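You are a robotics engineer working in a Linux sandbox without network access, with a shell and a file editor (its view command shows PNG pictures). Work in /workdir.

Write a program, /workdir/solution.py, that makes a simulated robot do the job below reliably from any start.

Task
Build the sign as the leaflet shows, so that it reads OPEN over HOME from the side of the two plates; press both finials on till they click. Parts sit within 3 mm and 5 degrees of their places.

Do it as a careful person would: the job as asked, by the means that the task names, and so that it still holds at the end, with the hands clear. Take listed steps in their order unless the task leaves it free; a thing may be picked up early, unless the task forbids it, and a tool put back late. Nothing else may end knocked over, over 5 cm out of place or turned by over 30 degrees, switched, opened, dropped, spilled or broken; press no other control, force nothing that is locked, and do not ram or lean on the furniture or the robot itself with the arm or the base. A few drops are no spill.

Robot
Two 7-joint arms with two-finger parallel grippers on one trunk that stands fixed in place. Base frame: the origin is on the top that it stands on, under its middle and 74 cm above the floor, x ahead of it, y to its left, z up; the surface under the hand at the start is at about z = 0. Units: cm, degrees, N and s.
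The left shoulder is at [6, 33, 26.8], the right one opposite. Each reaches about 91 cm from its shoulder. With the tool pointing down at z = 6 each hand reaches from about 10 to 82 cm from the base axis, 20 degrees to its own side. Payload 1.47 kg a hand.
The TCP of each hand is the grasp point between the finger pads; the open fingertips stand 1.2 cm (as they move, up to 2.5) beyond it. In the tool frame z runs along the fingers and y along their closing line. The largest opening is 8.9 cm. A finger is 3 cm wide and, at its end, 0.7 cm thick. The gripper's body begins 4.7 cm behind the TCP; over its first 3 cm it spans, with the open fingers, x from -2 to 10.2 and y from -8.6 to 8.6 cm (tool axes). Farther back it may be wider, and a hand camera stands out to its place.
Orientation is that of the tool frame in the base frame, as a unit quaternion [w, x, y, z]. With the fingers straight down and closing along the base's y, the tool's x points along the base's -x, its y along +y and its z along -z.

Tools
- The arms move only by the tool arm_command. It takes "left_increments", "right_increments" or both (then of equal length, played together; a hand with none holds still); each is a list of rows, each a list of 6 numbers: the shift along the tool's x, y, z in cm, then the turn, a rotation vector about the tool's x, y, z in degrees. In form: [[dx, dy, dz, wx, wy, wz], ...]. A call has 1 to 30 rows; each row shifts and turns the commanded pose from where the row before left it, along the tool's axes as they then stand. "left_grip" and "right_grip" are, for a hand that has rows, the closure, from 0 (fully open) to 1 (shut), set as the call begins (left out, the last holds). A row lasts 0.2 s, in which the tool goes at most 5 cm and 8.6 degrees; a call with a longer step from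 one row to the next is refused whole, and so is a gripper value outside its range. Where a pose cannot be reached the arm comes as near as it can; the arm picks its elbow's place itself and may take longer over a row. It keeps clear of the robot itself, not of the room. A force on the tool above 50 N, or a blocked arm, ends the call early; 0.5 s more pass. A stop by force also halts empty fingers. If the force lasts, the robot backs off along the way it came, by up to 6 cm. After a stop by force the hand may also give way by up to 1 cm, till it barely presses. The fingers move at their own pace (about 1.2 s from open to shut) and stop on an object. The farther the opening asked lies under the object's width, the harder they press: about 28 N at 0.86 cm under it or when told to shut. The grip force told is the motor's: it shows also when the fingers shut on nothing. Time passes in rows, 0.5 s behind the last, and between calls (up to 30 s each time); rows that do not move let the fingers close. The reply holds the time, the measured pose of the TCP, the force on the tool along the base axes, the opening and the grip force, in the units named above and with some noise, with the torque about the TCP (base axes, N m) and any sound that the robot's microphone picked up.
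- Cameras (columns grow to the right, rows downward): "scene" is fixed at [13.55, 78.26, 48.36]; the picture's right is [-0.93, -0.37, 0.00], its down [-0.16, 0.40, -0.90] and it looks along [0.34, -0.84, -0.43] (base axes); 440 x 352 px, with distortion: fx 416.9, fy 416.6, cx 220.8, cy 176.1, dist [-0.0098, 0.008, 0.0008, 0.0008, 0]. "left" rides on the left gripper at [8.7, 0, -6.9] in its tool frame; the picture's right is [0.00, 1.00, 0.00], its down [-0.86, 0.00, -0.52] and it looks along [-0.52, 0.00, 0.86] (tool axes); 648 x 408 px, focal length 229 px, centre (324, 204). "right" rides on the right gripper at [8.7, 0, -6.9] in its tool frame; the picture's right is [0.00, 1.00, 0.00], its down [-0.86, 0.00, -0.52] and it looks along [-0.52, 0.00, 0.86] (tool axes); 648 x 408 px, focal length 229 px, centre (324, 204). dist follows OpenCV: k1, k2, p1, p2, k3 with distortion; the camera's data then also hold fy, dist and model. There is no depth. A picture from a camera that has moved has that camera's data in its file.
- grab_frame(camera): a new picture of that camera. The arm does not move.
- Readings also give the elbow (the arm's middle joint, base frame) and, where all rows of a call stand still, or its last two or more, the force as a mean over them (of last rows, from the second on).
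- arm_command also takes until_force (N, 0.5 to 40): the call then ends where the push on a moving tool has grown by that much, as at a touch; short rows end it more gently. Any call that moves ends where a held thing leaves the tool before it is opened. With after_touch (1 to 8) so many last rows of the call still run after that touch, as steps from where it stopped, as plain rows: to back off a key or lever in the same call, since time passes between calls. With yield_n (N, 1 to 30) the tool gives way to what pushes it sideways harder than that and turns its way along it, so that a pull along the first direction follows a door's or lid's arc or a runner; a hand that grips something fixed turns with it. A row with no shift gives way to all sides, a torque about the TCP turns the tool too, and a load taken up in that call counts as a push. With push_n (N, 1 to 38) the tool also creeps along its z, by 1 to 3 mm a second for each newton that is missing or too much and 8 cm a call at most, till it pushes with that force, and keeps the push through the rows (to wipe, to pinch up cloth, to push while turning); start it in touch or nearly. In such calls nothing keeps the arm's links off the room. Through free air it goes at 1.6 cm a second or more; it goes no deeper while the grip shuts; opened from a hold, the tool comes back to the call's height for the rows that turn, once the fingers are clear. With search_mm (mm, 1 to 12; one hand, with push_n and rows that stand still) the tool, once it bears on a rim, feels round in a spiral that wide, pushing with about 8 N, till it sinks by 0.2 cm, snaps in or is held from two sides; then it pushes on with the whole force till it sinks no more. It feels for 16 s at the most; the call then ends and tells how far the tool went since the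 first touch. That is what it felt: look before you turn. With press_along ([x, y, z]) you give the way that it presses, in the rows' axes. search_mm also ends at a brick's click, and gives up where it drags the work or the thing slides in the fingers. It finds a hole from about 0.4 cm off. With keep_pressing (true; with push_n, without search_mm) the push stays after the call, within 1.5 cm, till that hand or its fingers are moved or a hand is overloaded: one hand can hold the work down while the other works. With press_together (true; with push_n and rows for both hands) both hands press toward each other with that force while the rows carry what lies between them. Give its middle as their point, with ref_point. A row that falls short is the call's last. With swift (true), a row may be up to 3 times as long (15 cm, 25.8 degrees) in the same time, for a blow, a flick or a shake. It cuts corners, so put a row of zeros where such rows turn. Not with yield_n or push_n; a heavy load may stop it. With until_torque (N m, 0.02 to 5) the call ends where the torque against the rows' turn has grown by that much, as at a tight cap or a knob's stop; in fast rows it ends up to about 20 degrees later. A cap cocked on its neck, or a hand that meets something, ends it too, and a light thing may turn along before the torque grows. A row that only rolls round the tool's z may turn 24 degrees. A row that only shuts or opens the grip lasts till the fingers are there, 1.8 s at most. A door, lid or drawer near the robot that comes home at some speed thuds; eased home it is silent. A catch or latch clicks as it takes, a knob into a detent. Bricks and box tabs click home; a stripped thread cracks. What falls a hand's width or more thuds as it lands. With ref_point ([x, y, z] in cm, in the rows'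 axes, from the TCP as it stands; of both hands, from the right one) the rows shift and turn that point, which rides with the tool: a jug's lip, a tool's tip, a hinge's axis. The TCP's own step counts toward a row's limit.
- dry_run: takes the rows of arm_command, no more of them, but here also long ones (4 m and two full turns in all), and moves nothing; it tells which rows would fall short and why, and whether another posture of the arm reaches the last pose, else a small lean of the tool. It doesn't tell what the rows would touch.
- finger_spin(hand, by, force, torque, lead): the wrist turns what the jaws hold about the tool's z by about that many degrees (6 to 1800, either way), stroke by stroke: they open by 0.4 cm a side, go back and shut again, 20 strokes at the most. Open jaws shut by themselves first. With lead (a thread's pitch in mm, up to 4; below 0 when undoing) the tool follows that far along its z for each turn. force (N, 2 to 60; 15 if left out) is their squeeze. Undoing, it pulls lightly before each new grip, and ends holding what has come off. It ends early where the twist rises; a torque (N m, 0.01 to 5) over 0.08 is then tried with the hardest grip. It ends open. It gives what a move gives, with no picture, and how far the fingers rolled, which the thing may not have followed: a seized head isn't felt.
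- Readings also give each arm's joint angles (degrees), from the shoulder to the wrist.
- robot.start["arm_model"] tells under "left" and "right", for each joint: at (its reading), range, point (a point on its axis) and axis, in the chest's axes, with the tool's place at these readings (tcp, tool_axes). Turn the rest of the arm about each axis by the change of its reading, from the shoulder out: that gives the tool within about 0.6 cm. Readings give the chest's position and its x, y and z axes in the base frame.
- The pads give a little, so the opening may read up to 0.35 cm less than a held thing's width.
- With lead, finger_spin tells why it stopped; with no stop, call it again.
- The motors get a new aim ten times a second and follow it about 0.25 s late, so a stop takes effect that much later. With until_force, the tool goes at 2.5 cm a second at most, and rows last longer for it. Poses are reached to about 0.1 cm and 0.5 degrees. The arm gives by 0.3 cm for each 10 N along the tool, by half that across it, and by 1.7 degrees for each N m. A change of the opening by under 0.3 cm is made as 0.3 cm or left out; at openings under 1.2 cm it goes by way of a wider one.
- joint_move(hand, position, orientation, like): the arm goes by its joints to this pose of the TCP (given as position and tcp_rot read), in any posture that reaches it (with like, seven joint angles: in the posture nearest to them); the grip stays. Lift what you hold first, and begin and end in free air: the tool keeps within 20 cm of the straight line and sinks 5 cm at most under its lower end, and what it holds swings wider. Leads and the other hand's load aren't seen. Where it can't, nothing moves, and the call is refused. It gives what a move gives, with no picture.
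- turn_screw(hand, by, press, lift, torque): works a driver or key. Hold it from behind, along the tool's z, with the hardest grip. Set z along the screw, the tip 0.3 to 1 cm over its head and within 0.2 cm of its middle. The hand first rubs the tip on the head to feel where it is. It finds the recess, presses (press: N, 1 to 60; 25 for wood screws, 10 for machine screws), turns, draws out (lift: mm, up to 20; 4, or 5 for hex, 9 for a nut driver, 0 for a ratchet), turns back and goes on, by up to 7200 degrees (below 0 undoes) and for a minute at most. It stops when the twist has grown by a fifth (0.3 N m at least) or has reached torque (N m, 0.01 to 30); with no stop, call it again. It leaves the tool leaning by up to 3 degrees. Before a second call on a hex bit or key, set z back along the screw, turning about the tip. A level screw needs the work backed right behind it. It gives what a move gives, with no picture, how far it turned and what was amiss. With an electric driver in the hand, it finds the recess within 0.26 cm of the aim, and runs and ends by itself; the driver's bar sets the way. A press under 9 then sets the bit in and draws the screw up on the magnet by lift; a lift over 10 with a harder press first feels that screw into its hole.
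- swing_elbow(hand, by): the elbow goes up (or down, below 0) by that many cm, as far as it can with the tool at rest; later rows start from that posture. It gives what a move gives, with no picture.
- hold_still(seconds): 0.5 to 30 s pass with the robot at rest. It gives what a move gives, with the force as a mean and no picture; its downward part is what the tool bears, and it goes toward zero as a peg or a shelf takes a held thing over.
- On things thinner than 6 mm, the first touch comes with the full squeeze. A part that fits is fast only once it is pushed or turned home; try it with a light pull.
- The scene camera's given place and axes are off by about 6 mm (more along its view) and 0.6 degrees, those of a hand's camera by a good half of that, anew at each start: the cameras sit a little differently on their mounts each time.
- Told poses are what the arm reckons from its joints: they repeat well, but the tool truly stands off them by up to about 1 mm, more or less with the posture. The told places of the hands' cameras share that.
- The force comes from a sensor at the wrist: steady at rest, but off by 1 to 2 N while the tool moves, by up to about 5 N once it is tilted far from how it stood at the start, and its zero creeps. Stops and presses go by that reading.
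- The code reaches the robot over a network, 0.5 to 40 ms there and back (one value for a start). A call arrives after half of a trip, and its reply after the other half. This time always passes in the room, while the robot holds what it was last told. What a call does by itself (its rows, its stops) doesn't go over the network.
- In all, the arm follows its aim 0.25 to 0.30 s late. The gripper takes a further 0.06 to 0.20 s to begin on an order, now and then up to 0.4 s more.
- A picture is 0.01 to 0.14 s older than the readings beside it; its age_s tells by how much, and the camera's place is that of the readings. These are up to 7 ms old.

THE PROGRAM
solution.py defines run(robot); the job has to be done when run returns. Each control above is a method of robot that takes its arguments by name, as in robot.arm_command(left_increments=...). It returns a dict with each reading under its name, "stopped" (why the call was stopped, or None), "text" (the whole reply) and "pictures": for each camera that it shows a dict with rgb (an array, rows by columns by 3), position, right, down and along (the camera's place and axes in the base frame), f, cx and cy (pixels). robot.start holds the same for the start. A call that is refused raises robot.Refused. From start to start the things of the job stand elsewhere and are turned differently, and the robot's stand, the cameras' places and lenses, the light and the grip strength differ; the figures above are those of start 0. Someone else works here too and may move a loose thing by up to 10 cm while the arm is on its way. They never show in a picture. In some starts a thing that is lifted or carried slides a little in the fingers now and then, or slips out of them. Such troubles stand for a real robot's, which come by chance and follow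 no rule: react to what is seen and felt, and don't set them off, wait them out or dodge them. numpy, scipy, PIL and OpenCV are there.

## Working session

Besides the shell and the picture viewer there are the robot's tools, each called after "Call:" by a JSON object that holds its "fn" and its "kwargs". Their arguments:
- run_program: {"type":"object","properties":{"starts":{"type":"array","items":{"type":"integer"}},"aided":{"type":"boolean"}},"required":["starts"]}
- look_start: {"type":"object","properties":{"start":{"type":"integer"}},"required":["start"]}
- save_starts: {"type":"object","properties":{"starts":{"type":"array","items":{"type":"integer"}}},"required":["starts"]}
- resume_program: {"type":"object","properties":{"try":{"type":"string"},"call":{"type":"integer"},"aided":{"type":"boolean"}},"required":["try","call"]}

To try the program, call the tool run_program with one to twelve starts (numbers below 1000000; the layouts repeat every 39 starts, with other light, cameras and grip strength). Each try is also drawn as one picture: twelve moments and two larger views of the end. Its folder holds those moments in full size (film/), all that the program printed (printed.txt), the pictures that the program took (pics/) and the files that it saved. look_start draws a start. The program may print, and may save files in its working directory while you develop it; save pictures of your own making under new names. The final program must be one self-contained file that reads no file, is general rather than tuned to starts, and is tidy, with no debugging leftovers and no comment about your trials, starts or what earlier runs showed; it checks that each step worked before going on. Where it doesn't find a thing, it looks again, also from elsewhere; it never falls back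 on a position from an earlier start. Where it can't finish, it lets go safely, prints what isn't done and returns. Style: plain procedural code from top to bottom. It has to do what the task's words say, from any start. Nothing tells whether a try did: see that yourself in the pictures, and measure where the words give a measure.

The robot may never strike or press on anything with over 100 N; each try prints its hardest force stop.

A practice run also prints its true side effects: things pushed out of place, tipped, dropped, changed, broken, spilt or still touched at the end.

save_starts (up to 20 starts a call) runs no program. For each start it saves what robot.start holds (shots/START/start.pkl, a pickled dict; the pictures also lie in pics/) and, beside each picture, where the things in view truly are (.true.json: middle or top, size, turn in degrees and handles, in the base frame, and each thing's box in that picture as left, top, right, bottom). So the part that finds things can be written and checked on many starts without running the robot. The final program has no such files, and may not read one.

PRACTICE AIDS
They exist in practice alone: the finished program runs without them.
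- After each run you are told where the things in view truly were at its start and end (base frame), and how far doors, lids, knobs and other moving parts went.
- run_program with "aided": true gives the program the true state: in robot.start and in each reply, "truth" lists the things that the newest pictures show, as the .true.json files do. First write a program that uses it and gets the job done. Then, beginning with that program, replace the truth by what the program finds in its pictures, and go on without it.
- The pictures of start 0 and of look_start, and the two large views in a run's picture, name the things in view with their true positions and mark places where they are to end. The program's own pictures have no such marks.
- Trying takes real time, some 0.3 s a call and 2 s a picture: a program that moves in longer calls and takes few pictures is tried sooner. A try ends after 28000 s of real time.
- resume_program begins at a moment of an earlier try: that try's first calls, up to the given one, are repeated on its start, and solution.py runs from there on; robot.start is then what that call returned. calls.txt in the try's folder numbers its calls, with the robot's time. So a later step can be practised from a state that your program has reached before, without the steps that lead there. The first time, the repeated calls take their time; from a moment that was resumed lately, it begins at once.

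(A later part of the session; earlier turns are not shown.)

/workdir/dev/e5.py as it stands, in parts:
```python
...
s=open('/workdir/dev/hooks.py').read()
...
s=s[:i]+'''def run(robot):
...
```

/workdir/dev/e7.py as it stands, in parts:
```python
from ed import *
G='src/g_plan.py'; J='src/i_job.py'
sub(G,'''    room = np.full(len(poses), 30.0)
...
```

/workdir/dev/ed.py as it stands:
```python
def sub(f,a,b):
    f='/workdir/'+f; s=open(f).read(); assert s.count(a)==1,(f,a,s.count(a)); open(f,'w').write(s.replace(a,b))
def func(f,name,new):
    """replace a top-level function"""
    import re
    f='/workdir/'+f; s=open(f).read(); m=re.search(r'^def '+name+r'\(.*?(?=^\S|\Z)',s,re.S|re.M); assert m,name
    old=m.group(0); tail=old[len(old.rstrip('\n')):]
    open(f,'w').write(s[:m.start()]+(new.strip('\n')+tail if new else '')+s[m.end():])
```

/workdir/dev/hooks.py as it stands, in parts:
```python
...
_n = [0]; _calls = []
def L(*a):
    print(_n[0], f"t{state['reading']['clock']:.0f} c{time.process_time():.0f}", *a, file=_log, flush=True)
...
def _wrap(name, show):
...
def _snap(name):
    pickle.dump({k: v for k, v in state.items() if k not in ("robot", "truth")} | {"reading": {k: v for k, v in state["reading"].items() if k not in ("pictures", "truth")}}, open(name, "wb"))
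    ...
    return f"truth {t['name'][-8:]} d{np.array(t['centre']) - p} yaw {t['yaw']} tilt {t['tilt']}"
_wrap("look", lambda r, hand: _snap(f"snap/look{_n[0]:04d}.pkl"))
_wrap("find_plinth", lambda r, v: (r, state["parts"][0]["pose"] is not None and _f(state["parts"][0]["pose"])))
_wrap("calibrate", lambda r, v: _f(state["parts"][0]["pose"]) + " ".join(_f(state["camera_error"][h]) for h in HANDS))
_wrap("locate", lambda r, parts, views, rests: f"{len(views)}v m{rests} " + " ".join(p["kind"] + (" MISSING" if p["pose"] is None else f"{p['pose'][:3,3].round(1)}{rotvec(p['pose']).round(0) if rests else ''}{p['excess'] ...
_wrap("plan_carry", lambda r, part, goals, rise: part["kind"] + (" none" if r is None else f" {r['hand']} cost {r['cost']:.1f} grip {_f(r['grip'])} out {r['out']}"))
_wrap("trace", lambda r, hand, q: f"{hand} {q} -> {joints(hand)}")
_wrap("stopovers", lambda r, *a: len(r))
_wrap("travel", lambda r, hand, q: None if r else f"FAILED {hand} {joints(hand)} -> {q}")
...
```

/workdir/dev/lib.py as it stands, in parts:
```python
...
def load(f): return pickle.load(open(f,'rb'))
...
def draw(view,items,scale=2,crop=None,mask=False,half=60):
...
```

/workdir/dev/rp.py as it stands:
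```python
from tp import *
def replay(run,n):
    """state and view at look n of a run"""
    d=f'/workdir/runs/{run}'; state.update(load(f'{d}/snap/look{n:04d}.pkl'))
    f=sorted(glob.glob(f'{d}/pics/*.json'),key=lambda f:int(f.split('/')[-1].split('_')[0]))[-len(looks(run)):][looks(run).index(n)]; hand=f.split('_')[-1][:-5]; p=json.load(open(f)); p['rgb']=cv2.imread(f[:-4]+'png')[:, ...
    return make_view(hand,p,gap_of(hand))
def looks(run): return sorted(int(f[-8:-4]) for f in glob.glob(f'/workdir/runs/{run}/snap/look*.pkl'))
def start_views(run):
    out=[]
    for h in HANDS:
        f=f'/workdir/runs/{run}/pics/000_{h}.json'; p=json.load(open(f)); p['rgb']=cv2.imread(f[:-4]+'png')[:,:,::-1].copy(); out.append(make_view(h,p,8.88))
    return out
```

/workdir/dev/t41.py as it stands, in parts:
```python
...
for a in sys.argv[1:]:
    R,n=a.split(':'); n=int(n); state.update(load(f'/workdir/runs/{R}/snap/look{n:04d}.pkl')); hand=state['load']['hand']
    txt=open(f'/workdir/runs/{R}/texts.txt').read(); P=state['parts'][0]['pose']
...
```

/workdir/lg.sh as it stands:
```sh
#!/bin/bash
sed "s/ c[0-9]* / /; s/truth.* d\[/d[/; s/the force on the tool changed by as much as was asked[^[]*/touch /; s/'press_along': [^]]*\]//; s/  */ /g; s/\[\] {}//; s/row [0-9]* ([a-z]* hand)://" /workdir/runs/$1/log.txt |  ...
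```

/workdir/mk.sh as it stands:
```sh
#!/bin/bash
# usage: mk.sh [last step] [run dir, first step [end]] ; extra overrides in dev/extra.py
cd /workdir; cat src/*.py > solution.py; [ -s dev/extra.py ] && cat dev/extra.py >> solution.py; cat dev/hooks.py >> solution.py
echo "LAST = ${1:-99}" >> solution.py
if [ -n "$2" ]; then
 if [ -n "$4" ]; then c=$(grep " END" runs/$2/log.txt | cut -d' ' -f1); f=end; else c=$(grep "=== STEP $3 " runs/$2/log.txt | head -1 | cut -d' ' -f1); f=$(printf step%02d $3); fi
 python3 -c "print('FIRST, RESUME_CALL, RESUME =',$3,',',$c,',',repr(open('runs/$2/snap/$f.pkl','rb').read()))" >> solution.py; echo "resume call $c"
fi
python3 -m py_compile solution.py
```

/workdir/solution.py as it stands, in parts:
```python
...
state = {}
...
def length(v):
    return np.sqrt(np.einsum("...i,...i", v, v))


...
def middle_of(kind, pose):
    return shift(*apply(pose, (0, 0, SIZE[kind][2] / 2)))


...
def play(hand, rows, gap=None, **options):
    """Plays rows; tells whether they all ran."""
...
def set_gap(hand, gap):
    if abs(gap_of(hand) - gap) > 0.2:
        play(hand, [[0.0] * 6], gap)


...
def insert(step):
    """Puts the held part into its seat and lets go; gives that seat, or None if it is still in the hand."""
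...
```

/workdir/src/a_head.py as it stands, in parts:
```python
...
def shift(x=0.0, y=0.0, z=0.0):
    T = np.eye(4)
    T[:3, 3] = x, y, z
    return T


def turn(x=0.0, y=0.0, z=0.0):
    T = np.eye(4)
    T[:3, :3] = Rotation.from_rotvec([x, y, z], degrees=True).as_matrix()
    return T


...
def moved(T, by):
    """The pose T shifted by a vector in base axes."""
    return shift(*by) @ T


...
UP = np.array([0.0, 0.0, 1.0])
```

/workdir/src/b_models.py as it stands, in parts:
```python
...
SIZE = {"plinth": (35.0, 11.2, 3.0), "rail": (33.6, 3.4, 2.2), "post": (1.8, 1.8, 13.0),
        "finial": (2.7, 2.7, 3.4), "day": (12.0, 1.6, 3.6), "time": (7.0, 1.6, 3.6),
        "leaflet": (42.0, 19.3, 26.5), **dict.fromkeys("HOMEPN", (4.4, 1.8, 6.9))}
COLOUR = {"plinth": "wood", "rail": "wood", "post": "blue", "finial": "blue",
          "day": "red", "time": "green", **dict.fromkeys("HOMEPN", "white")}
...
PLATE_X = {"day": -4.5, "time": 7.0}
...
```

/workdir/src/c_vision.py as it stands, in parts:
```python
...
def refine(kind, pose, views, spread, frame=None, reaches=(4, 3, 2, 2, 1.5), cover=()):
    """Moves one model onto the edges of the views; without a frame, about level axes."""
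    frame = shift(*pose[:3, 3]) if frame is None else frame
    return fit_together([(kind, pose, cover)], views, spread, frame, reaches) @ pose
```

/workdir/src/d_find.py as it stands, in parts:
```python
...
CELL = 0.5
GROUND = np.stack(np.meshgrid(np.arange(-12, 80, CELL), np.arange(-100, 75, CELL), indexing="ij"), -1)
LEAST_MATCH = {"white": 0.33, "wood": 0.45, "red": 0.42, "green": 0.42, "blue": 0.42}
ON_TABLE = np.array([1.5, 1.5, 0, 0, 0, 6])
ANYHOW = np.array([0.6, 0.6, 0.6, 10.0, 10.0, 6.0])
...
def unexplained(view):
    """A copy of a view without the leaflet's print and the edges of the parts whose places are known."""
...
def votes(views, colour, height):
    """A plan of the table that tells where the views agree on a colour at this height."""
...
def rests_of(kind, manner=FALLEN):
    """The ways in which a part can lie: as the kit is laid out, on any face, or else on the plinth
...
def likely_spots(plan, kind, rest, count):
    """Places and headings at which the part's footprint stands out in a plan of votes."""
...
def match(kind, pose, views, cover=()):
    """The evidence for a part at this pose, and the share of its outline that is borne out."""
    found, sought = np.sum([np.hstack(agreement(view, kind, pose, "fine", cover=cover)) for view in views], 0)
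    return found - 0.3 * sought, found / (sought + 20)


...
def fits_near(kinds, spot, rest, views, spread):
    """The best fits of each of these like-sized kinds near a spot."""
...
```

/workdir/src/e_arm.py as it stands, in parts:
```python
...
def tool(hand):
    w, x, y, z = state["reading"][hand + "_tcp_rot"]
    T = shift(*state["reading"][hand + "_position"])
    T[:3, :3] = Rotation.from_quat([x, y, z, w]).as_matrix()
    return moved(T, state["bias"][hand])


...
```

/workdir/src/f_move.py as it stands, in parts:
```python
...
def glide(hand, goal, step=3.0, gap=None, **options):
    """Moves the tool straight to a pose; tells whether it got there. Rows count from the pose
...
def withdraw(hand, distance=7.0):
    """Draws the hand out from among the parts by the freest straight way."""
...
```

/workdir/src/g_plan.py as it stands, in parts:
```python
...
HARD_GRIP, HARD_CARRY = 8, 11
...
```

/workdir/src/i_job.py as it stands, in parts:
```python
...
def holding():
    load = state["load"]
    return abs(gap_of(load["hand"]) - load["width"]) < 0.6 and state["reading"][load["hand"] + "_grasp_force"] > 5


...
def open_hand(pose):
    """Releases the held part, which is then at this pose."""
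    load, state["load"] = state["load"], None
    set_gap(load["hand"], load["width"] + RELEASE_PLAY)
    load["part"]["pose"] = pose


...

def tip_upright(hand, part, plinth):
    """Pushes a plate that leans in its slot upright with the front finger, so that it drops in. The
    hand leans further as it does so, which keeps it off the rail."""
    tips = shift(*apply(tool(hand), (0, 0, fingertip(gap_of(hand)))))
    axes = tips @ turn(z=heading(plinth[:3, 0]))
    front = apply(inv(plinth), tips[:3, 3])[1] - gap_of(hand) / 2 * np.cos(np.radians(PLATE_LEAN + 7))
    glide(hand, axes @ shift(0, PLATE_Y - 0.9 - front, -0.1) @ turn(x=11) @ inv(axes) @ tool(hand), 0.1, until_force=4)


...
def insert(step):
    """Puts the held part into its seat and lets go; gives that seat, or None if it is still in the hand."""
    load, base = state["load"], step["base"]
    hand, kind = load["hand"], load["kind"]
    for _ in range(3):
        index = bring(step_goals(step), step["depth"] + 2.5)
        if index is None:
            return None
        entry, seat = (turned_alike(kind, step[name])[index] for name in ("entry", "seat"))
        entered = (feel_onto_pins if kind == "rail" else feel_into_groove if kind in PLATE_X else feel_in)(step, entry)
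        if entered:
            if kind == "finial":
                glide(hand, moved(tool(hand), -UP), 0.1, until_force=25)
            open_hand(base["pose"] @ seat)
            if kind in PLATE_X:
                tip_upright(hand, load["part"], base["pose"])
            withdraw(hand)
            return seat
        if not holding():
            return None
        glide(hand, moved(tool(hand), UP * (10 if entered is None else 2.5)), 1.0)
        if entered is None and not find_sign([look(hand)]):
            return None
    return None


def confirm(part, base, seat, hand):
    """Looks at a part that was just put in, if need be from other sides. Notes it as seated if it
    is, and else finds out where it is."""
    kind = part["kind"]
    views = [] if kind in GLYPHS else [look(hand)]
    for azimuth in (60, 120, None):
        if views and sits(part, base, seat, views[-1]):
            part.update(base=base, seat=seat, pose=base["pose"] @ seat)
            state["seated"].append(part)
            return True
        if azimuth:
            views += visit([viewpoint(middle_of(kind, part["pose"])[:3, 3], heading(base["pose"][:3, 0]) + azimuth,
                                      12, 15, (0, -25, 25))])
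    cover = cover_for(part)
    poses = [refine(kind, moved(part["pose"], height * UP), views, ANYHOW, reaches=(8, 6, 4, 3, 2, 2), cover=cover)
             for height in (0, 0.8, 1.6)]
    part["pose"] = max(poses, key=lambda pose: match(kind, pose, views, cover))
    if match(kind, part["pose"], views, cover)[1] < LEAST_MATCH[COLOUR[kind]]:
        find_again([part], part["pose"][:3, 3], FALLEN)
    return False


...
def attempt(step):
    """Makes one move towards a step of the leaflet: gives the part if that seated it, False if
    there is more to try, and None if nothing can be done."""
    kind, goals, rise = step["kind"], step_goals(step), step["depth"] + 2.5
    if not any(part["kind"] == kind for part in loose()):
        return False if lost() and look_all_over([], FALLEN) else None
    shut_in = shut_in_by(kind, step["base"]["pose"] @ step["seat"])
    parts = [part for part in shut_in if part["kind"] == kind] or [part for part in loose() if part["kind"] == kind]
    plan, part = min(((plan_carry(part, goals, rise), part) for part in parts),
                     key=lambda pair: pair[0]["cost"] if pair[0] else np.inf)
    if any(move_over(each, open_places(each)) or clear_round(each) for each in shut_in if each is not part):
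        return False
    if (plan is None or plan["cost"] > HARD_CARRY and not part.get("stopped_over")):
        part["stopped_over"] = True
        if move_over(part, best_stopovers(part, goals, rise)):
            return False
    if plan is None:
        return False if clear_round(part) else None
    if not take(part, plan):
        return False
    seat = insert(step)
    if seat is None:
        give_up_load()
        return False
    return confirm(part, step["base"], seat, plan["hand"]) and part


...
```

```bash
sleep 60; cat /tmp/a.txt; tail -3 /tmp/bash_jobs.1000/d2c76ca585a6/stdout
```

```text
18 O rest4 [51. 24.] | direct None via up=[1. 0. 0.] w1.4 l2.0 lean[30, 30] | direct 3.5 53s
37 E rest1 [51.  9.] | direct None via up=[ 0.  1. -0.] w4.1 l4.7 lean[15, 15] | direct 10.6 55s
3 H rest5 [16. 21.] | direct None NOWAY 27s
29 H rest1 [44. 28.] | direct 8.0 1s
35 O rest2 [19. 29.] | direct None via up=[ 0. -1. -0.] w4.1 r14.8 lean[15, 15] | direct 10.7 33s
10 H rest5 [ 49. -14.] | direct None via up=[-1.  0.  0.] w1.4 l19.5 lean[30, 60] | direct 4.3 35s
16 O rest1 [37. 27.] | direct 10.0 1s
4 E rest5 [23. 34.] | direct None via up=[-1.  0.  0.] w1.4 r4.5 lean[30, 60] | direct None via up=[0. 0. 1.] w1.4 l3.5 lean[45, 45] | direct 0.0 58s
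/workdir/dev/t45.py:29: RuntimeWarning: invalid value encountered in arccos
  lean=[round(np.degrees(np.arccos(-(T@plan['grip'])[2,2]))) for T in (p['pose'],pl[j])]
Traceback (most recent call last):
  File "/workdir/dev/t45.py", line 29, in <module>
    lean=[round(np.degrees(np.arccos(-(T@plan['grip'])[2,2]))) for T in (p['pose'],pl[j])]
          ~~~~~^^^^^^^^^^^^^^^^^^^^^^^^^^^^^^^^^^^^^^^^^^^^^^^
ValueError: cannot convert float NaN to integer
2 time rest1 [25. -9.] | direct None via up=[1. 0. 0.] w3.6 l5.1 lean[30, 60] | direct None via up=[0. 0. 1.] w1.6 l4.6 lean[60, 30] | direct 1.6 77s
19 day rest2 [ 23. -44.] | direct None via up=[1. 0. 0.] w3.6 r5.0 lean[30, 60] | direct None via up=[0. 0. 1.] w1.6 l3.6 lean[60, 30] | direct 2.7 84s
22 day rest2 [ 11. -67.] | direct None NOWAY 2s
```

```bash
cd /workdir/dev && kill -- -$(cat /tmp/bash_jobs.1000/d2c76ca585a6/pid) 2>/dev/null; cat > e8.py <<'EOF'
from ed import *
G='src/g_plan.py'; J='src/i_job.py'
sub(J,'''        if entered:
            if kind == "finial":
                glide(hand, moved(tool(hand), -UP), 0.1, until_force=25)
            open_hand(base["pose"] @ seat)
            if kind in PLATE_X:
                tip_upright(hand, load["part"], base["pose"])
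            withdraw(hand)
            return seat
        if not holding():
            return None
''','''        if entered or not holding():
            if entered and kind == "finial":
                glide(hand, moved(tool(hand), -UP), 0.1, until_force=25)
            open_hand(base["pose"] @ seat)
            if entered and kind in PLATE_X:
                tip_upright(hand, base["pose"])
            withdraw(hand)
            return seat
''')
sub(J,"def tip_upright(hand, part, plinth):","def tip_upright(hand, plinth):")
sub(J,'''"""Puts the held part into its seat and lets go; gives that seat, or None if it is still in the hand."""''','''"""Puts the held part into its seat; gives that seat if the part left the hand there, else None."""''')
sub(J,'''    poses = [refine(kind, moved(part["pose"], height * UP), views, ANYHOW, reaches=(8, 6, 4, 3, 2, 2), cover=cover)
             for height in (0, 0.8, 1.6)]
    part["pose"] = max(poses, key=lambda pose: match(kind, pose, views, cover))
    if match(kind, part["pose"], views, cover)[1] < LEAST_MATCH[COLOUR[kind]]:
''','''    tilt = 100 / max(SIZE[kind])
    tilts = [np.eye(4), turn(x=20), turn(x=-20)] + [turn(y=k * tilt) for k in (-2, -1, 1, 2)]
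    poses = [refine(kind, moved(part["pose"], height * UP) @ each, views, ANYHOW, reaches=(8, 6, 4, 3, 2, 2), cover=cover)
             for height in (0, 0.8, 1.6) for each in tilts]
    part["pose"] = max(poses, key=lambda pose: match(kind, pose, views, cover))
    if match(kind, part["pose"], views, cover)[1] < LEAST_MATCH[COLOUR[kind]] + 0.1:
''')
sub(J,'''    if (plan is None or plan["cost"] > HARD_CARRY and not part.get("stopped_over")):
''','''    fallen = COLOUR[kind] != "blue" and part["pose"][2, 2] < 0.97
    if plan is None or fallen or plan["cost"] > HARD_CARRY and not part.get("stopped_over"):
''')
EOF
python3 e8.py; cd ..; for r in 026_start65 026_start66 019_start51; do ./lg.sh $r 150 | grep -E "LOST|find_again|locate" | head -8; ls runs/$r/snap | grep look | tr -d 'lok.p\n' | sed 's/\(....\)/\1 /g' | tail -c 300; echo; done
```

```text
27 t41 locate 12v rail[26.5 -2.8 -0. ]0.92/3372
27 t41 locate 12v day[ 15.9 -21.6 -0. ]0.86/1933
27 t41 locate 12v time[ 26.3 -34.1 -0. ]0.76/1493
27 t41 locate 12v post[ 36.5 -25.7 0.9]0.80/358 post[ 47.2 -21.9 0.9]0.79/364
27 t41 locate 12v finial[ 52.3 -36.7 1.2]0.61/1204 finial[ 28.7 -25.5 1.2]0.49/72
29 t58 locate 13v finial[ 28.6 -25.6 1.2]0.50/47
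29 t58 locate 13v H[38.6 18.8 0. ]0.58/128 O[21.3 41.4 0. ]0.54/59 M[52.1 15.7 0. ]0.53/83 E[18.2 -2.9 -0. ]0.65/101 O[61.7 24.1 0. ]0.58/119 P[30.8 2
35 t88 locate 15v O[21.3 41.3 0. ]0.58/1452 N[42.8 28.3 0. ]0.53/227
0276 0283 0287 0289 0291 0293 0300 0302 0304 0307 0311 0313 0315 0321 0324 0326 0328 0331 0334 0336 0338 0344 0346 0348 0354 0356 0358 0365 0376 0378 0380 0383 0386 0388 0390 0395 0399 0401 0403 0406 0410 0412 0414 0419 0423 0425 0427 0430 0435 0437 0439 0444 0448 0450 0452 0459 0461 0463 0465 0470 
27 t45 locate 12v rail[24.7 -0.3 -0. ]0.89/3352
27 t45 locate 12v day[12.4 -3. -0. ]0.87/1871
27 t45 locate 12v time[ 65. -34. 0.]0.77/1237
27 t45 locate 12v post[ 53.2 -27.4 0.9]0.77/1471 post[ 40.1 -27.2 0.9]0.77/407
27 t45 locate 12v finial[ 44.4 -28.3 1.2]0.68/130 finial[ 17.5 -11.3 1.2]0.74/278
27 t45 locate 12v H[51.3 16. 0. ]0.57/116 O[34.2 19.2 -0. ]0.63/94 M[23.8 31.7 -0. ]0.48/62 E[50.3 0.5 -0. ]0.60/124 O[37. 33.7 0. ]0.58/112 P[24.6 24
353 t599 holding LOST P gap 0.0 at [24.73 23.93 14.51]
353 t599 holding LOST P gap 0.0 at [24.73 23.93 14.51]
0172 0177 0181 0183 0185 0188 0190 0197 0199 0201 0204 0209 0211 0213 0218 0225 0227 0229 0232 0236 0238 0240 0246 0249 0251 0253 0256 0258 0265 0267 0269 0272 0275 0277 0279 0285 0288 0297 0299 0301 0304 0308 0310 0312 0318 0323 0325 0327 0330 0334 0336 0338 0343 0347 0349 0351 0358 0360 0362 0368 
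27 t40 locate 12v rail[26.1 -5. -0. ]0.94/3621
27 t40 locate 12v day[18.4 -9.7 -0. ]0.91/1950
27 t40 locate 12v time[ 39.4 -29.2 0. ]0.71/1314
27 t40 locate 12v post[ 49.4 -19.8 0.9]0.80/1541 post[ 46. -23.4 0.9]0.78/261
27 t40 locate 12v finial[ 50.2 -38.2 1.2]0.58/59 finial[ 21.4 -24.6 1.2]0.68/1362
27 t40 locate 12v H[47.1 27.6 0. ]0.57/64 O[18.9 25.6 -0. ]0.58/371 M[41. 28.1 0. ]0.64/63 E[47.9 7.9 0. ]0.57/137 O[25.9 20.7 -0. ]0.60/236 P[32. 28.
42 t93 holding LOST H gap 0.0 at [46.87 19.74 30.4 ]
42 t93 holding LOST H gap 0.0 at [46.87 19.74 30.4 ]
0003 0005 0007 0009 0011 0013 0017 0019 0021 0023 0025 0027 0033 0035 0037 0040 0047 0049 0051 0057 0062 
```

```bash
cd /workdir && python3 - <<'EOF'
import sys; sys.path.insert(0,'dev')
from ed import *
H='dev/hooks.py'
sub(H,'''_wrap("look", lambda r, hand: _snap(f"snap/look{_n[0]:04d}.pkl"))''','''_wrap("look", lambda r, hand: (state.update(tr=state.get("truth")), _seen.extend(state.get("truth") or []), _snap(f"snap/look{_n[0]:04d}.pkl"))[2])
_seen = []
DROP = 0
_rng = np.random.default_rng()
_take = take
def take(part, plan):
    r = _take(part, plan)
    if r and not part.get("dropped") and _rng.random() < (DROP.get(part["kind"], DROP.get(COLOUR[part["kind"]], 0)) if DROP else 0):
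        part["dropped"] = True; h = plan["hand"]
        glide(h, moved(tool(h), UP * _rng.uniform(0, 5)) @ turn(*_rng.normal(size=3) * 5), 1.5)
        set_gap(h, plan["width"] + 1); play(h, [[0.0] * 6], 0); L("DROPPED", part["kind"]); _seen.clear()
    return r
def _off(p):
    if not _seen: return ""
    c = middle_of(p["kind"], p["pose"])[:3, 3]
    t = min(_seen[::-1], key=lambda t: length(np.array(t["centre"]) - c))
    return f"<{t['name'][-5:]} {length(np.array(t['centre']) - c):.1f} tilt {t['tilt']}>"''')
sub(H,'''/{p['lead']:.0f}") for p in parts))''','''/{p['lead']:.0f}" + (_off(p) if rests else "")) for p in parts))''')
sub(H,'''_wrap("stopovers", lambda r, *a: len(r))''','''_wrap("stopovers", lambda r, part, rest, *a: f"up {rest[2,:3].round()} {len(r[0])} {r[1]:.1f}")
_wrap("print_side", lambda r, *a: f"{r:.3f}")''')
EOF
./mk.sh && echo 'DROP = {"white": 0.6, "red": 1, "green": 1, "blue": 0.4, "wood": 0.5}' >> solution.py
```

```text
(no output)
```

Call:
{"fn": "run_program", "kwargs": {"starts": [64,55], "aided": true}}

```text
start 64: the program ran to its end; ended at 2189 s after 1024 calls; force stops 0; side effects: none; picture: runs/029_start64/film.png
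truly, at the start (base frame, cm): sign plinth middle [38.5, -14.2, 1.5], turned -90.0 degrees; letter rail middle [15.7, 0.3, 1.1], turned 86.0 degrees; block letter middle [25.8, -15.5, 3.4], turned -112.0 degrees; block letter middle [24.3, 29.4, 3.4], turned 164.0 degrees; block letter middle [27.5, 22.0, 3.4], turned -175.0 degrees; block letter middle [40.2, 28.4, 3.4], turned -69.0 degrees; block letter middle [51.5, -9.3, 3.4], turned 94.0 degrees; block letter middle [51.9, 2.2, 3.4], turned -107.0 degrees; block letter middle [8.7, 23.1, 3.4], turned 114.0 degrees; block letter middle [43.4, 11.8, 3.4], turned 36.0 degrees; sign post middle [33.9, -41.0, 0.9], turned 55.0 degrees; sign post middle [42.9, -43.1, 0.9], turned 93.0 degrees; day plate middle [50.8, -52.9, 1.8], turned -115.0 degrees; time plate middle [49.9, -32.8, 1.8], turned -85.0 degrees; ball finial middle [22.0, -36.7, 1.3], turned 37.0 degrees; ball finial middle [59.9, -47.0, 1.3], turned 49.0 degrees
truly, at the end (base frame, cm): sign plinth middle [38.5, -14.2, 1.5], turned -90.0 degrees; letter rail middle [40.1, -14.3, 11.9], turned 90.0 degrees; block letter middle [40.0, -4.9, 4.8], turned 90.0 degrees; block letter middle [40.2, -23.7, 14.8], turned -90.0 degrees; block letter middle [40.1, -17.3, 4.8], turned 90.0 degrees; block letter middle [40.1, -23.5, 4.8], turned -90.0 degrees; block letter middle [40.0, -11.1, 4.8], turned 90.0 degrees; block letter middle [40.1, -17.5, 14.8], turned 90.0 degrees; block letter middle [40.1, -11.2, 14.8], turned 90.0 degrees; block letter middle [40.1, -5.0, 14.8], turned 90.0 degrees; sign post middle [40.1, -29.3, 7.9], turned 180.0 degrees; sign post middle [40.0, 0.7, 7.9], turned 0.0 degrees; day plate middle [34.9, -9.8, 3.2], turned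 -90.0 degrees; time plate middle [34.9, -21.3, 3.2], turned 90.0 degrees; ball finial middle [40.0, 0.7, 14.8], turned -44.0 degrees; ball finial middle [40.1, -29.3, 14.8], turned -64.0 degrees
The sign is built.

start 55: the program ran to its end; ended at 2057 s after 957 calls; force stops 0; side effects: none; picture: runs/029_start55/film.png
truly, at the start (base frame, cm): sign plinth middle [38.1, -0.8, 1.5], turned -91.0 degrees; letter rail middle [25.0, 2.1, 1.1], turned -83.0 degrees; block letter middle [13.4, 0.9, 3.4], turned -91.0 degrees; block letter middle [27.2, 23.7, 3.4], turned -70.0 degrees; block letter middle [7.2, 15.3, 3.4], turned 115.0 degrees; block letter middle [22.9, 39.3, 3.4], turned 122.0 degrees; block letter middle [27.2, 30.3, 3.4], turned -155.0 degrees; block letter middle [38.8, 31.1, 3.4], turned 52.0 degrees; block letter middle [50.3, 24.5, 3.4], turned 35.0 degrees; block letter middle [49.8, 30.5, 3.4], turned -38.0 degrees; sign post middle [40.1, -34.5, 0.9], turned 90.0 degrees; sign post middle [47.5, -33.1, 0.9], turned 68.0 degrees; day plate middle [31.9, -24.3, 1.8], turned -10.0 degrees; time plate middle [27.0, -31.7, 1.8], turned 135.0 degrees; ball finial middle [49.1, -14.0, 1.3], turned -41.0 degrees; ball finial middle [65.3, -36.5, 1.3], turned 11.0 degrees
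truly, at the end (base frame, cm): sign plinth middle [38.1, -0.8, 1.5], turned -91.0 degrees; letter rail middle [39.8, -0.8, 11.9], turned 90.0 degrees; block letter middle [39.7, 8.5, 4.8], turned 89.0 degrees; block letter middle [39.7, 2.3, 4.8], turned -90.0 degrees; block letter middle [39.7, -3.9, 4.8], turned 89.0 degrees; block letter middle [39.6, -10.1, 4.8], turned -90.0 degrees; block letter middle [39.9, 8.5, 14.8], turned 89.0 degrees; block letter middle [39.8, 2.3, 14.8], turned -91.0 degrees; block letter middle [39.7, -3.9, 14.8], turned -91.0 degrees; block letter middle [39.7, -10.1, 14.8], turned -90.0 degrees; sign post middle [39.6, -15.8, 7.9], turned 89.0 degrees; sign post middle [39.8, 14.2, 7.9], turned -1.0 degrees; day plate middle [34.5, 3.7, 3.2], turned 89.0 degrees; time plate middle [34.4, -7.7, 3.2], turned -91.0 degrees; ball finial middle [39.8, 14.2, 14.8], turned 29.0 degrees; ball finial middle [39.6, -15.8, 14.8], turned -62.0 degrees
The sign is built.
```

```bash
cd /workdir; for r in 029_start64 029_start55; do echo == $r; ./lg.sh $r 170 | grep -E "STEP|DROPPED|locate .* m[12]|stopovers|print_side|FAILED|False|SLID|REFUSED" | sed 's/=== //' | cut -d' ' -f3- | awk '/^STEP/{printf "\n%s: ", $2 $3; next}{printf "%s; ", $0}' | sed 's/stopovers up//g; s/locate //g; s/DROPPED/DR/g'; done
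```

```text
== 029_start64

1H: DR H; travel FAILED right [ -52. -46.5 31.3 104.8 -105.4 -31.4 -3.6] -> [ 41.43 -42.38 0. 153.83 0.01 68.55 -138.56]; 3v m1 H[ 22.8 -23.3 0.9][ -32. -111. 108.]0.74/316<etter 0.3 tilt 92>; 4v m1 H[ 22.8 -23.3 0.9][ -32. -111. 108.]0.74/461<etter 0.3 tilt 92>; print_side 0.000; print_side 0.189;  [0. 0. 1.] 24 0.0;  [ 0. 1. -0.] 24 7.3;  [ 0. -1. -0.] 24 7.3;  [-1. 0. 0.] 24 3.2;  [1. 0. 0.] 24 3.2;  [ 0. 0. -1.] 0 inf;  [0. 0. 1.] 24 0.0; REFUSED joint_move it found no way there; nothing moved; note_touch False; 
2O: note_touch False; 
3M: DR M; REFUSED joint_move it found no way there; nothing moved; REFUSED joint_move it found no way there; nothing moved; 4v m1 M MISSING; print_side 0.000; print_side 0.000; 4v m2 M[ 13.6 -25.8 1.6][ 82. -73. -101.]0.39/1034<inial 16.8 tilt 85>; 5v m2 M[ 37.2 -56.4 1.8][-44. -93. 69.]0.53/17< post 16.6 tilt 90>; print_side 0.000; print_side 0.000;  [0. 0. 1.] 24 0.0;  [ 0. 1. -0.] 24 7.3;  [ 0. -1. -0.] 24 7.3;  [-1. 0. 0.] 24 3.2;  [1. 0. 0.] 24 3.2;  [ 0. 0. -1.] 0 inf; still_there False M 0.05 [ 37.18 -56.41 1.79] d[ 0.84 -9.58 5.98] yaw -84.0 tilt 0; 4v m1 M MISSING; print_side 0.449; print_side 0.304; 4v m2 M[ 72.8 -37.6 3.1][-108. -40. 90.]0.47/1053<inial 13.6 tilt 85>; 5v m2 M[ 66.8 -36.7 2.1][39. 82. 35.]0.40/1053<inial 14.5 tilt 85>; print_side 0.449; print_side 0.343; 17v m1 M MISSING; print_side 0.503; print_side 0.467; 17v m2 M[ 74.6 -22.9 10. ][135. 102. 12.]0.38/0<aflet 13.9 tilt 0>; 18v m2 M[ 74.6 -22.9 10. ][135. 102. 12.]0.38/0<aflet 13.9 tilt 0>; print_side 0.503; print_side 0.467; 30v m1 M MISSING; print_side 0.503; print_side 0.284; 30v m2 M[34.7 21.4 2.1][-11. 90. -4.]0.61/284<etter 0.4 tilt 91>; 31v m2 M[34.8 21.3 2. ][122. 16. 127.]0.60/332<etter 0.5 tilt 91>; print_side 0.503; print_side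 0.284; take M False;  [0. 0. 1.] 24 0.0;  [ 0. 1. -0.] 24 7.3;  [ 0. -1. -0.] 24 7.3;  [-1. 0. 0.] 24 3.2;  [1. 0. 0.] 24 3.2;  [ 0. 0. -1.] 0 inf; see_held 0.83 moved [-0.13 -0.01 -0.21][-0. -3.5 0.1] SLID d[0.12 0.22 0.22] yaw 85.0 tilt 92;  [0. 0. 1.] 24 0.0; note_touch False; 
4E: note_touch False; 
5post: note_touch False; 
6post: note_touch False; 
7rail: 
8finial: 
9finial:  [-1. 0. 0.] 24 6.0; DR finial; 4v m1 finial[24.4 1.3 1.2][-58. 70. 63.]0.69/1331<inial 0.3 tilt 85>; 5v m1 finial[24.4 1.3 1.2][-58. 70. 63.]0.70/285<inial 0.3 tilt 85>; print_side 0.279; print_side 0.000; 
10O: DR O; 4v m1 O[26.3 27.5 0.9][-82. -48. 47.]0.77/334<etter 0.1 tilt 92>; 5v m1 O[26.3 27.5 0.9][ 54. -92. -89.]0.75/458<etter 0.1 tilt 92>; print_side 0.000; print_side 0.000;  [0. 0. 1.] 24 0.0;  [ 0. 1. -0.] 24 7.4;  [ 0. -1. -0.] 24 7.4;  [-1. 0. 0.] 24 3.3;  [1. 0. 0.] 24 3.3;  [ 0. 0. -1.] 0 inf;  [0. 0. 1.] 24 0.0; REFUSED joint_move it found no way there; nothing moved; note_touch False; 
11P: note_touch False; 
12E:  [0. 0. 1.] 24 0.0; note_touch False; 
13N: note_touch False; 
14day: DR day; 4v m1 day[ 50.9 -51.3 0.8][-76. -58. 58.]0.84/0<plate 0.3 tilt 90>; 5v m1 day[ 47.4 -50.4 0.8][76. 58. 58.]0.85/0<plate 0.3 tilt 90>; print_side -0.523; print_side 0.000;  [0. 0. 1.] 24 1.6;  [0. 1. 0.] 0 inf;  [ 0. -1. 0.] 0 inf;  [-1. 0. 0.] 24 3.6;  [1. 0. 0.] 24 3.6;  [ 0. 0. -1.] 0 inf;  [0. 0. 1.] 24 1.6; put_down False;  [0. 0. 1.] 24 1.6; put_down False;  [0. 0. 1.] 24 1.6; put_down False;  [0. 0. 1.] 24 1.6; 
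15time: DR time; 4v m1 time[ 47.1 -32.8 0.8][-85. 36. -36.]0.76/0<plate 0.2 tilt 90>; 5v m1 time[ 47.1 -32.8 0.8][ 43. 100. 100.]0.79/1<plate 0.2 tilt 90>; print_side -0.443;  [0. 0. 1.] 24 2.6;  [0. 1. 0.] 0 inf;  [ 0. -1. 0.] 0 inf;  [-1. 0. 0.] 24 3.9;  [1. 0. 0.] 24 3.9;  [ 0. 0. -1.] 0 inf;  [0. 0. 1.] 24 2.6; == 029_start55

1H: note_touch False; 
2O: see_held 0.45 moved [ 0.25 0.01 -0.18][-0.1 0.1 0. ] SLID d[-0.09 -0.06 -0.22] yaw -90.0 tilt 0; note_touch False; 
3M: note_touch False; 
4E: DR E; 4v m1 E[44.3 22. 2.2][ 1. -90. 1.]0.58/232<etter 0.2 tilt 91>; 5v m1 E MISSING; print_side 0.000; print_side 0.000; 5v m2 E[44.5 -0.9 1.9][-43. -41. -81.]0.39/1062<etter 4.9 tilt 0>; 6v m2 E[ 30.2 -38.5 4. ][ 91. -23. -22.]0.51/12<plate 10.1 tilt 0>; print_side 0.375; print_side 0.000; DR E; 4v m1 O[29.5 25.3 0.9][ -26. -115. 112.]0.70/265<etter 0.1 tilt 92> E[24.4 37. 2.2][ 81. -61. 81.]0.60/227<etter 0.1 tilt 91>; 6v m1 O[29.5 25.3 0.9][ 90. -20. -20.]0.69/473<etter 0.1 tilt 92> E[24.3 37. 2.2][ 81. -61. 81.]0.60/287<etter 0.1 tilt 91>; print_side 0.000; print_side 0.000;  [0. 0. 1.] 24 0.0; note_touch False; 
5post: note_touch False; 
6post: DR post; 4v m1 post[ 40.7 -27. 0.9][ 75. 65. -75.]0.77/430< post 0.2 tilt 90>; 5v m1 post[ 40.7 -27. 0.9][ 75. 65. -75.]0.79/533< post 0.2 tilt 90>; 5v m1 E MISSING; print_side 0.272; print_side 0.249; 5v m2 E[10. 29.4 2. ][-16. -92. 61.]0.35/1026<etter 21.6 tilt 92>; 6v m2 E[ 3.4 30.1 5.3][ 43. 83. -42.]0.40/1038<etter 23.4 tilt 92>; print_side 0.272; print_side 0.249; 18v m1 E[44.3 21.9 2.2][ 1. -90. 1.]0.52/218<etter 0.1 tilt 91>; 19v m1 E MISSING; print_side 0.272; print_side 0.245; 19v m2 E MISSING; print_side 0.272; print_side 0.245; 31v m1 E MISSING; print_side 0.000; print_side 0.245; 31v m2 E MISSING; print_side 0.000; print_side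 0.245; find_again ['post'] False near [ 40.17 -34.51 12.39] fallen 1; note_touch False; 
7rail: DR rail; 4v m1 rail[25.9 2. 1.7][-68. 71. -71.]0.54/133< rail 1.2 tilt 2>; 5v m1 rail[25.9 2. 1.7][70. 68. 68.]0.55/171< rail 1.1 tilt 2>; 5v m1 E[44.3 21.9 2.2][ 1. -90. 1.]0.51/31<etter 0.1 tilt 91>; 6v m1 E[44.2 21.9 2.2][ 1. -90. 1.]0.35/1031<etter 0.1 tilt 91>; print_side 0.595; print_side 0.174; 6v m2 rail[26.6 2.9 0.7][ 2. -2. 88.]0.89/3706< rail 0.2 tilt 2>; 7v m2 rail[26.6 2.9 0.7][ 2. -2. 88.]0.90/3955< rail 0.2 tilt 2>; 7v m2 E[ 31. -52.4 2.2][ 67. -57. 69.]0.42/10<leeve 6.5 tilt 0>; 8v m2 E[44.2 22.5 1.4][-48. -80. 55.]0.35/1028<etter 0.9 tilt 91>; print_side 0.629; print_side 0.174; 20v m1 E MISSING; print_side 0.561; print_side 0.035; 20v m2 E MISSING; print_side 0.561; print_side 0.035; 32v m1 E MISSING; print_side 0.417; print_side 0.155; 32v m2 E MISSING; print_side 0.417; print_side 0.155; find_again ['rail'] False near [25.2 2.02 14.6 ] fallen 1; 
8finial: sits False finial 0.06 [ 0.02 -0.01 -0. ][ 0.8 1.5 -0. ] d[-0.41 0.38 0.1 ] yaw 29.0 tilt 0; 
9finial: REFUSED joint_move it found no way there; nothing moved; 
10O:  [0. 0. 1.] 24 0.0; DR O; put_down False; 4v m1 O[26.9 19.5 0.9][ -25. -115. 112.]0.79/355<etter 0.1 tilt 92> E[44.3 21.9 2.2][ 1. -90. 1.]0.63/220<etter 0.1 tilt 91>; 6v m1 O[26.9 19.5 0.9][ -25. -115. 112.]0.76/499<etter 0.1 tilt 92> E[44.3 21.9 2.2][ 1. -90. 1.]0.54/268<etter 0.2 tilt 91>; print_side 0.290; print_side 0.000;  [0. 0. 1.] 24 0.0; REFUSED joint_move it found no way there; nothing moved; note_touch False; 
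11P: DR P; 4v m1 P[2.9 6.9 2.2][ 109. 32. -109.]0.36/4<linth 38.6 tilt 0>; 5v m1 P[39.3 32.7 2.2][-58. 76. 58.]0.74/310<etter 0.2 tilt 92>; print_side 0.129; print_side 0.000;  [0. 0. 1.] 24 0.0;  [ 0. 1. -0.] 24 7.4;  [ 0. -1. -0.] 24 7.4;  [-1. 0. 0.] 24 3.3;  [1. 0. 0.] 24 3.3;  [ 0. 0. -1.] 0 inf;  [0. 0. 1.] 24 0.0; note_touch False; 
12E:  [0. 0. 1.] 24 0.0; note_touch False; 
13N: note_touch False; 
14day: DR day; 4v m1 day[ 32.2 -24.5 3.6][ 16. 179. 0.]0.90/0<plate 0.1 tilt 0>; 5v m1 day[ 32.2 -24.5 3.6][-179. 16. -0.]0.90/0<plate 0.1 tilt 0>; print_side -0.381; print_side 0.239; 
15time: DR time; 4v m1 time[ 21.9 -30. 0.8][ 86. -30. -30.]0.77/0<plate 0.2 tilt 90>; 5v m1 time[ 19.7 -32.8 0.8][ 37. 105. 105.]0.79/1<plate 0.2 tilt 90>; print_side -0.435;  [0. 0. 1.] 24 1.1;  [0. 1. 0.] 0 inf;  [ 0. -1. 0.] 0 inf;  [-1. 0. 0.] 24 4.1;  [1. 0. 0.] 24 4.1;  [ 0. 0. -1.] 0 inf;  [0. 0. 1.] 24 1.1; 
```

View /workdir/runs/029_start64/film.png

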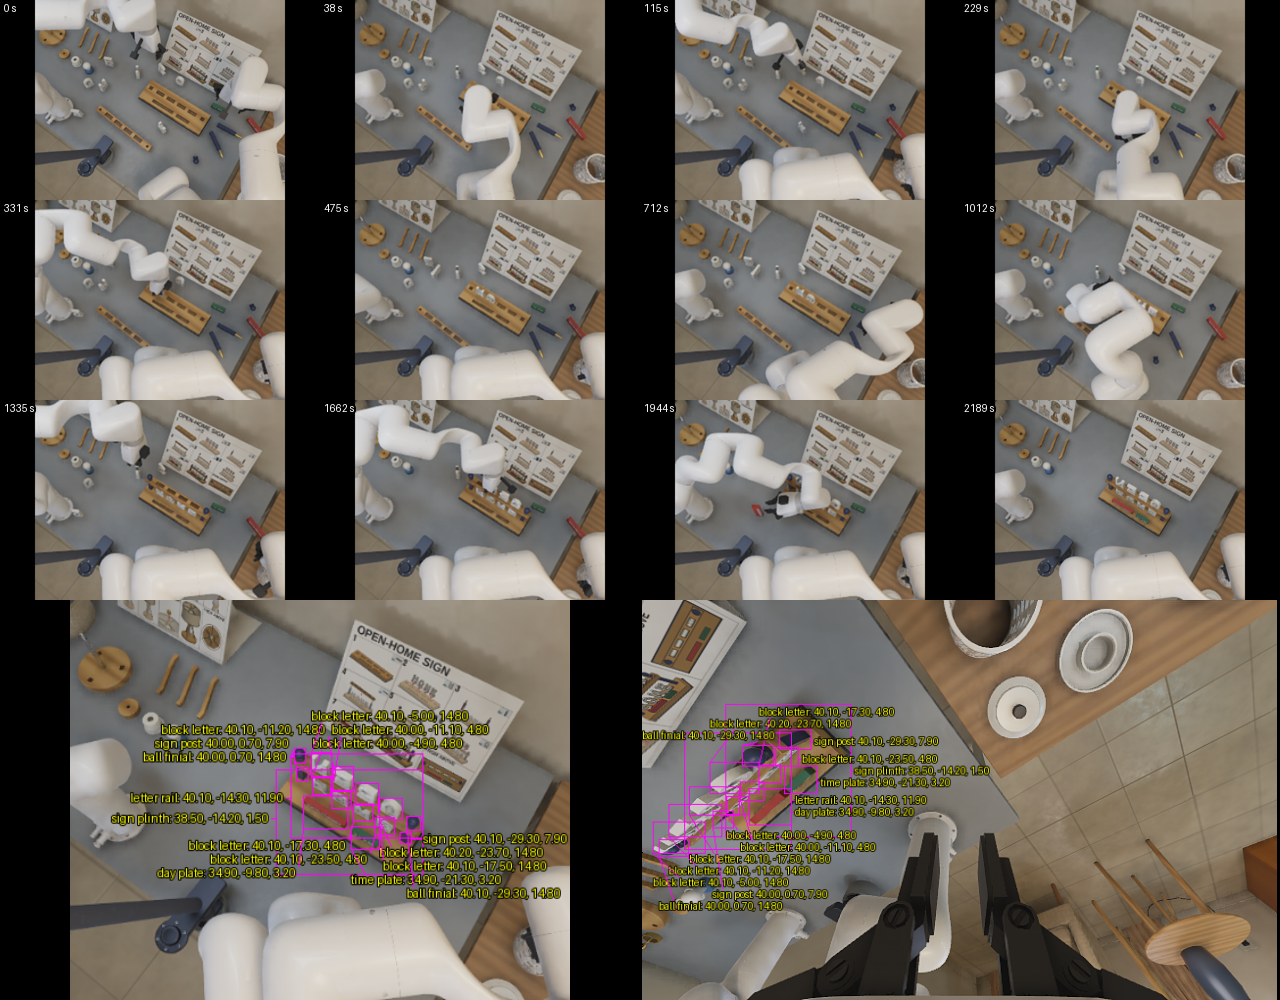

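```bash
cd /workdir && for r in 029_start64 029_start55 026_start64; do tail -1 runs/$r/log.txt; ls runs/$r/pics/*.png | wc -l; python3 - <<EOF
import glob,os,time
fs=sorted(glob.glob('/workdir/runs/$r/snap/*.pkl'),key=os.path.getmtime); print([time.strftime('%H:%M',time.gmtime(os.path.getmtime(f))) for f in (fs[0],fs[-1])])
EOF
done; uptime; ps aux --sort=-%cpu | head -4 | cut -c1-150; ./lg.sh 029_start64 150 | grep -n "put_down False" -B8 | sed -n 1,12p; grep -E "locate|find_again|STEP|plan_carry" runs/029_start64/log.txt | cut -c1-60 | sed -n 10,60p
```

```text
1020 t2189 c1079 END
298
['10:35', '12:33']
955 t2057 c1277 END
299
['10:35', '12:30']
481 t857 c246 END
157
['08:11', '08:53']
 12:39:52 up 14:11,  0 users,  load average: 0.00, 0.05, 0.15
USER       PID %CPU %MEM    VSZ   RSS TTY      STAT START   TIME COMMAND
root         1  0.1  0.3  63504 12416 ?        S<Ll Dec27   1:14 /process_api --firecracker-init --addr 0.0.0.0:2024 --max-ws-buffer-size 32768 --bloc
root      8230  0.1  0.0      0     0 ?        I    12:39   0:00 [kdamond.0]
635-829 t1814 stopovers up [0. 0. 1.] 24 1.6
636-829 t1814 plan_carry day left cost 4.0 grip [3.09 0. 2.87][ -0. -150. 0.] out [0. 0. 8.]
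637-829 t1814 plan_carry day left cost 4.0 grip [3.09 0. 2.87][ -0. -150. 0.] out [0. 0. 8.]
638-836 t1843 still_there True day 0.90 [19.31 7.54 6. ] d[-0.11 0.12 -0. ] yaw -60.0 tilt 90
639-838 t1845 still_there True day 0.90 [19.25 7.61 6. ] d[-0.05 0.05 0. ] yaw -60.0 tilt 90
640-840 t1847 still_there True day 0.94 [19.28 7.58 6. ] d[-0.08 0.07 0. ] yaw -60.0 tilt 90
641-843 t1850 see_held 0.93 moved [ 0.09 0.01 -0.06][0. 0.1 0. ] d[-0.11 0.16 0.11] yaw 49.0 tilt 90
642-843 t1850 take day True
643:843 t1850 put_down False
--
650-849 t1857 stopovers up [0. 0. 1.] 24 1.6
651-849 t1857 plan_carry day left cost 3.6 grip [3.09 0. 2.87][ -0. -150. 0.] out [0. 0. 8.]
47 t115 c74 plan_carry H left cost 0.5 grip [ 0.18 -0.    6.
78 t186 c85 locate 3v m1 H[ 22.8 -23.3   0.9][ -32. -111.  1
80 t198 c92 locate 4v m1 H[ 22.8 -23.3   0.9][ -32. -111.  1
80 t198 c92 find_again ['H'] True near [ 25.8  -15.52  14.97
80 t198 c96 plan_carry H none
80 t198 c102 plan_carry H none
80 t198 c110 plan_carry H none
80 t198 c123 plan_carry H right cost 6.3 grip [-0.   -2.27  
80 t198 c130 plan_carry H none
80 t198 c137 plan_carry H none
80 t198 c137 plan_carry H none
80 t198 c143 plan_carry H right cost 6.3 grip [-0.   -2.27  
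96 t247 c151 plan_carry H left cost 8.2 grip [ 0.   -2.29  5
96 t247 c160 plan_carry H left cost 8.5 grip [ 0.   -2.24  5
96 t247 c163 plan_carry H left cost 8.5 grip [ 0.   -2.24  5
119 t298 c173 plan_carry H left cost 0.0 grip [0.   0.   6.1
148 t346 c175 === STEP 2 O
148 t346 c180 plan_carry O left cost 0.4 grip [0.   0.   6.1
148 t346 c181 plan_carry O right cost 0.5 grip [-0.18  0.   
178 t391 c184 === STEP 3 M
178 t391 c186 plan_carry M right cost 0.0 grip [-0.    0.   
210 t443 c195 locate 4v m1 M MISSING
210 t443 c225 locate 4v m2 M[ 13.6 -25.8   1.6][  82.  -73. 
218 t490 c258 locate 5v m2 M[ 37.2 -56.4   1.8][-44. -93.  6
218 t490 c258 find_again ['M'] True near [27.56 21.71 18.03]
218 t490 c259 plan_carry M none
218 t490 c265 plan_carry M none
218 t490 c270 plan_carry M none
218 t490 c277 plan_carry M right cost 17.4 grip [ 0.   -2.21
218 t490 c283 plan_carry M none
218 t490 c288 plan_carry M none
218 t490 c288 plan_carry M none
218 t490 c289 plan_carry M right cost 17.4 grip [ 0.   -2.21
232 t540 c293 locate 4v m0 M MISSING
232 t540 c299 locate 4v m1 M MISSING
232 t540 c330 locate 4v m2 M[ 72.8 -37.6   3.1][-108.  -40. 
236 t577 c361 locate 5v m2 M[ 66.8 -36.7   2.1][39. 82. 35.]
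263 t641 c374 locate 17v m1 M MISSING
263 t641 c410 locate 17v m2 M[ 74.6 -22.9  10. ][135. 102.  
267 t677 c444 locate 18v m2 M[ 74.6 -22.9  10. ][135. 102.  
295 t745 c457 locate 30v m1 M MISSING
295 t745 c494 locate 30v m2 M[34.7 21.4  2.1][-11.  90.  -4.
297 t778 c532 locate 31v m2 M[34.8 21.3  2. ][122.  16. 127.
297 t778 c532 find_again ['M'] True near [ 33.96 -57.62   1.
297 t778 c533 plan_carry M none
297 t778 c538 plan_carry M none
297 t778 c544 plan_carry M none
297 t778 c550 plan_carry M none
297 t778 c556 plan_carry M none
297 t778 c567 plan_carry M right cost 2.4 grip [1.51 0.   4.
297 t778 c567 plan_carry M none
```

```bash
cd /workdir && python3 - <<'EOF'
import glob,os,time
for d in sorted(glob.glob('/workdir/runs/02[06]_*')):
    fs=sorted(glob.glob(d+'/snap/*.pkl'),key=os.path.getmtime); print(d[-11:],[time.strftime('%H:%M',time.gmtime(os.path.getmtime(f))) for f in (fs[0],fs[-1])],open(d+'/log.txt').read().split('\n')[-2])
EOF
python3 - <<'EOF'
import glob,os,time
fs=sorted(glob.glob('/workdir/runs/029_start64/snap/look*.pkl')); t0=os.path.getmtime(fs[0])
print([(int(f[-8:-4]),round(os.path.getmtime(f)-t0)) for f in fs[:40]])
EOF
```

```text
020_start54 ['04:40', '05:14'] 403 t780 c311 END
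020_start55 ['04:40', '05:36'] 696 t1226 c302 END
020_start56 ['04:40', '05:20'] 505 t916 c313 END
020_start57 ['04:40', '05:19'] 468 t869 c333 END
020_start58 ['04:40', '05:16'] 476 t828 c310 END
020_start59 ['04:40', '05:13'] 399 t751 c317 END
026_start60 ['08:11', '08:36'] 200 t562 c369 END
026_start61 ['08:11', '09:19'] 553 t1175 c188 END
026_start62 ['08:11', '08:39'] 320 t668 c312 END
026_start63 ['08:11', '08:54'] 609 t843 c216 END
026_start64 ['08:11', '08:53'] 481 t857 c246 END
026_start65 ['08:11', '08:52'] 472 t859 c244 END
026_start66 ['08:11', '08:46'] 865 t799 c253 END
026_start67 ['08:11', '08:56'] 608 t1042 c290 END
[(4, 0), (6, 5), (8, 11), (10, 17), (12, 25), (17, 43), (19, 49), (21, 54), (23, 61), (25, 66), (27, 73), (29, 79), (32, 138), (37, 257), (42, 278), (47, 305), (52, 400), (54, 405), (56, 412), (59, 427), (74, 499), (76, 507), (78, 515), (80, 554), (83, 692), (85, 698), (87, 705), (90, 722), (92, 738), (103, 843), (105, 847), (107, 852), (110, 864), (115, 888), (123, 930), (125, 934), (127, 938), (130, 947), (132, 968), (134, 972)]
```

```bash
cd /workdir/dev && cat > t46.py <<'EOF'
# replay a find: run, first look, last look
from rp import *
R,a,b=sys.argv[1],int(sys.argv[2]),int(sys.argv[3]); kind=sys.argv[4]
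ns=[n for n in looks(R) if a<=n<=b]; V=[replay(R,n) for n in ns]
T={}
for n in ns:
    for t in load(f'/workdir/runs/{R}/snap/look{n:04d}.pkl')['tr'] or []:
        if t['name']=='block letter' and t['tilt']>5: T[tuple(t['centre'])]=t
print(ns,[(c,t['yaw'],t['tilt']) for c,t in T.items()])
replay(R,ns[3]); c=np.array(list(T)[0])
U=[unexplained(v) for v in V]
ims=[]
for v in V[:6]:
    ims.append(draw(v,[],3,c,half=45).copy())
plan=votes(U,'white',1.8)
i=np.int32((c[:2]-GROUND[0,0])/CELL); p=np.uint8(np.clip(plan*255,0,255)); p=cv2.cvtColor(p,8); cv2.circle(p,(int(i[1]),int(i[0])),9,(0,0,255))
cv2.imwrite('/workdir/view/p.png',np.r_[np.concatenate([cv2.resize(x,(175,175)) for x in ims]+[np.zeros((175,175*(6-len(ims)),3),np.uint8)],1),cv2.resize(p,None,fx=3,fy=3)])
for rest in rests_of(kind):
    sp=likely_spots(plan,kind,rest,30); print([i for i,s in enumerate(sp) if length(s[:2,3]-c[:2])<4],len(sp),[(round(f['match'][1],2)) for f in fits_near([kind],shift(*c[:2]),rest,U,ON_TABLE)])
EOF
export OMP_NUM_THREADS=1 OPENBLAS_NUM_THREADS=1; grep -n "DROPPED\|locate" ../runs/029_start55/log.txt | cut -c1-50 | sed -n 8,12p; python3 t46.py 029_start64 200 210 M
```

```text
11:37 t101 c60 locate 16v m0 M[ 7.3 15.3 -0. ]0.54
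101:138 t291 c83 DROPPED E
107:149 t305 c91 locate 4v m1 E[44.3 22.   2.2][  
108:151 t316 c99 locate 5v m1 E MISSING
111:151 t316 c133 locate 5v m2 E[44.5 -0.9  1.9][-
[204, 206, 208, 210] [((38.0, 22.0, 2.2), 4.0, 91)]
[12] 30 []
[5, 24, 26] 30 []
[5, 24, 26] 30 []
[22] 30 [0.67, 0.43]
[22] 30 [0.67, 0.43]
[12] 30 []
```

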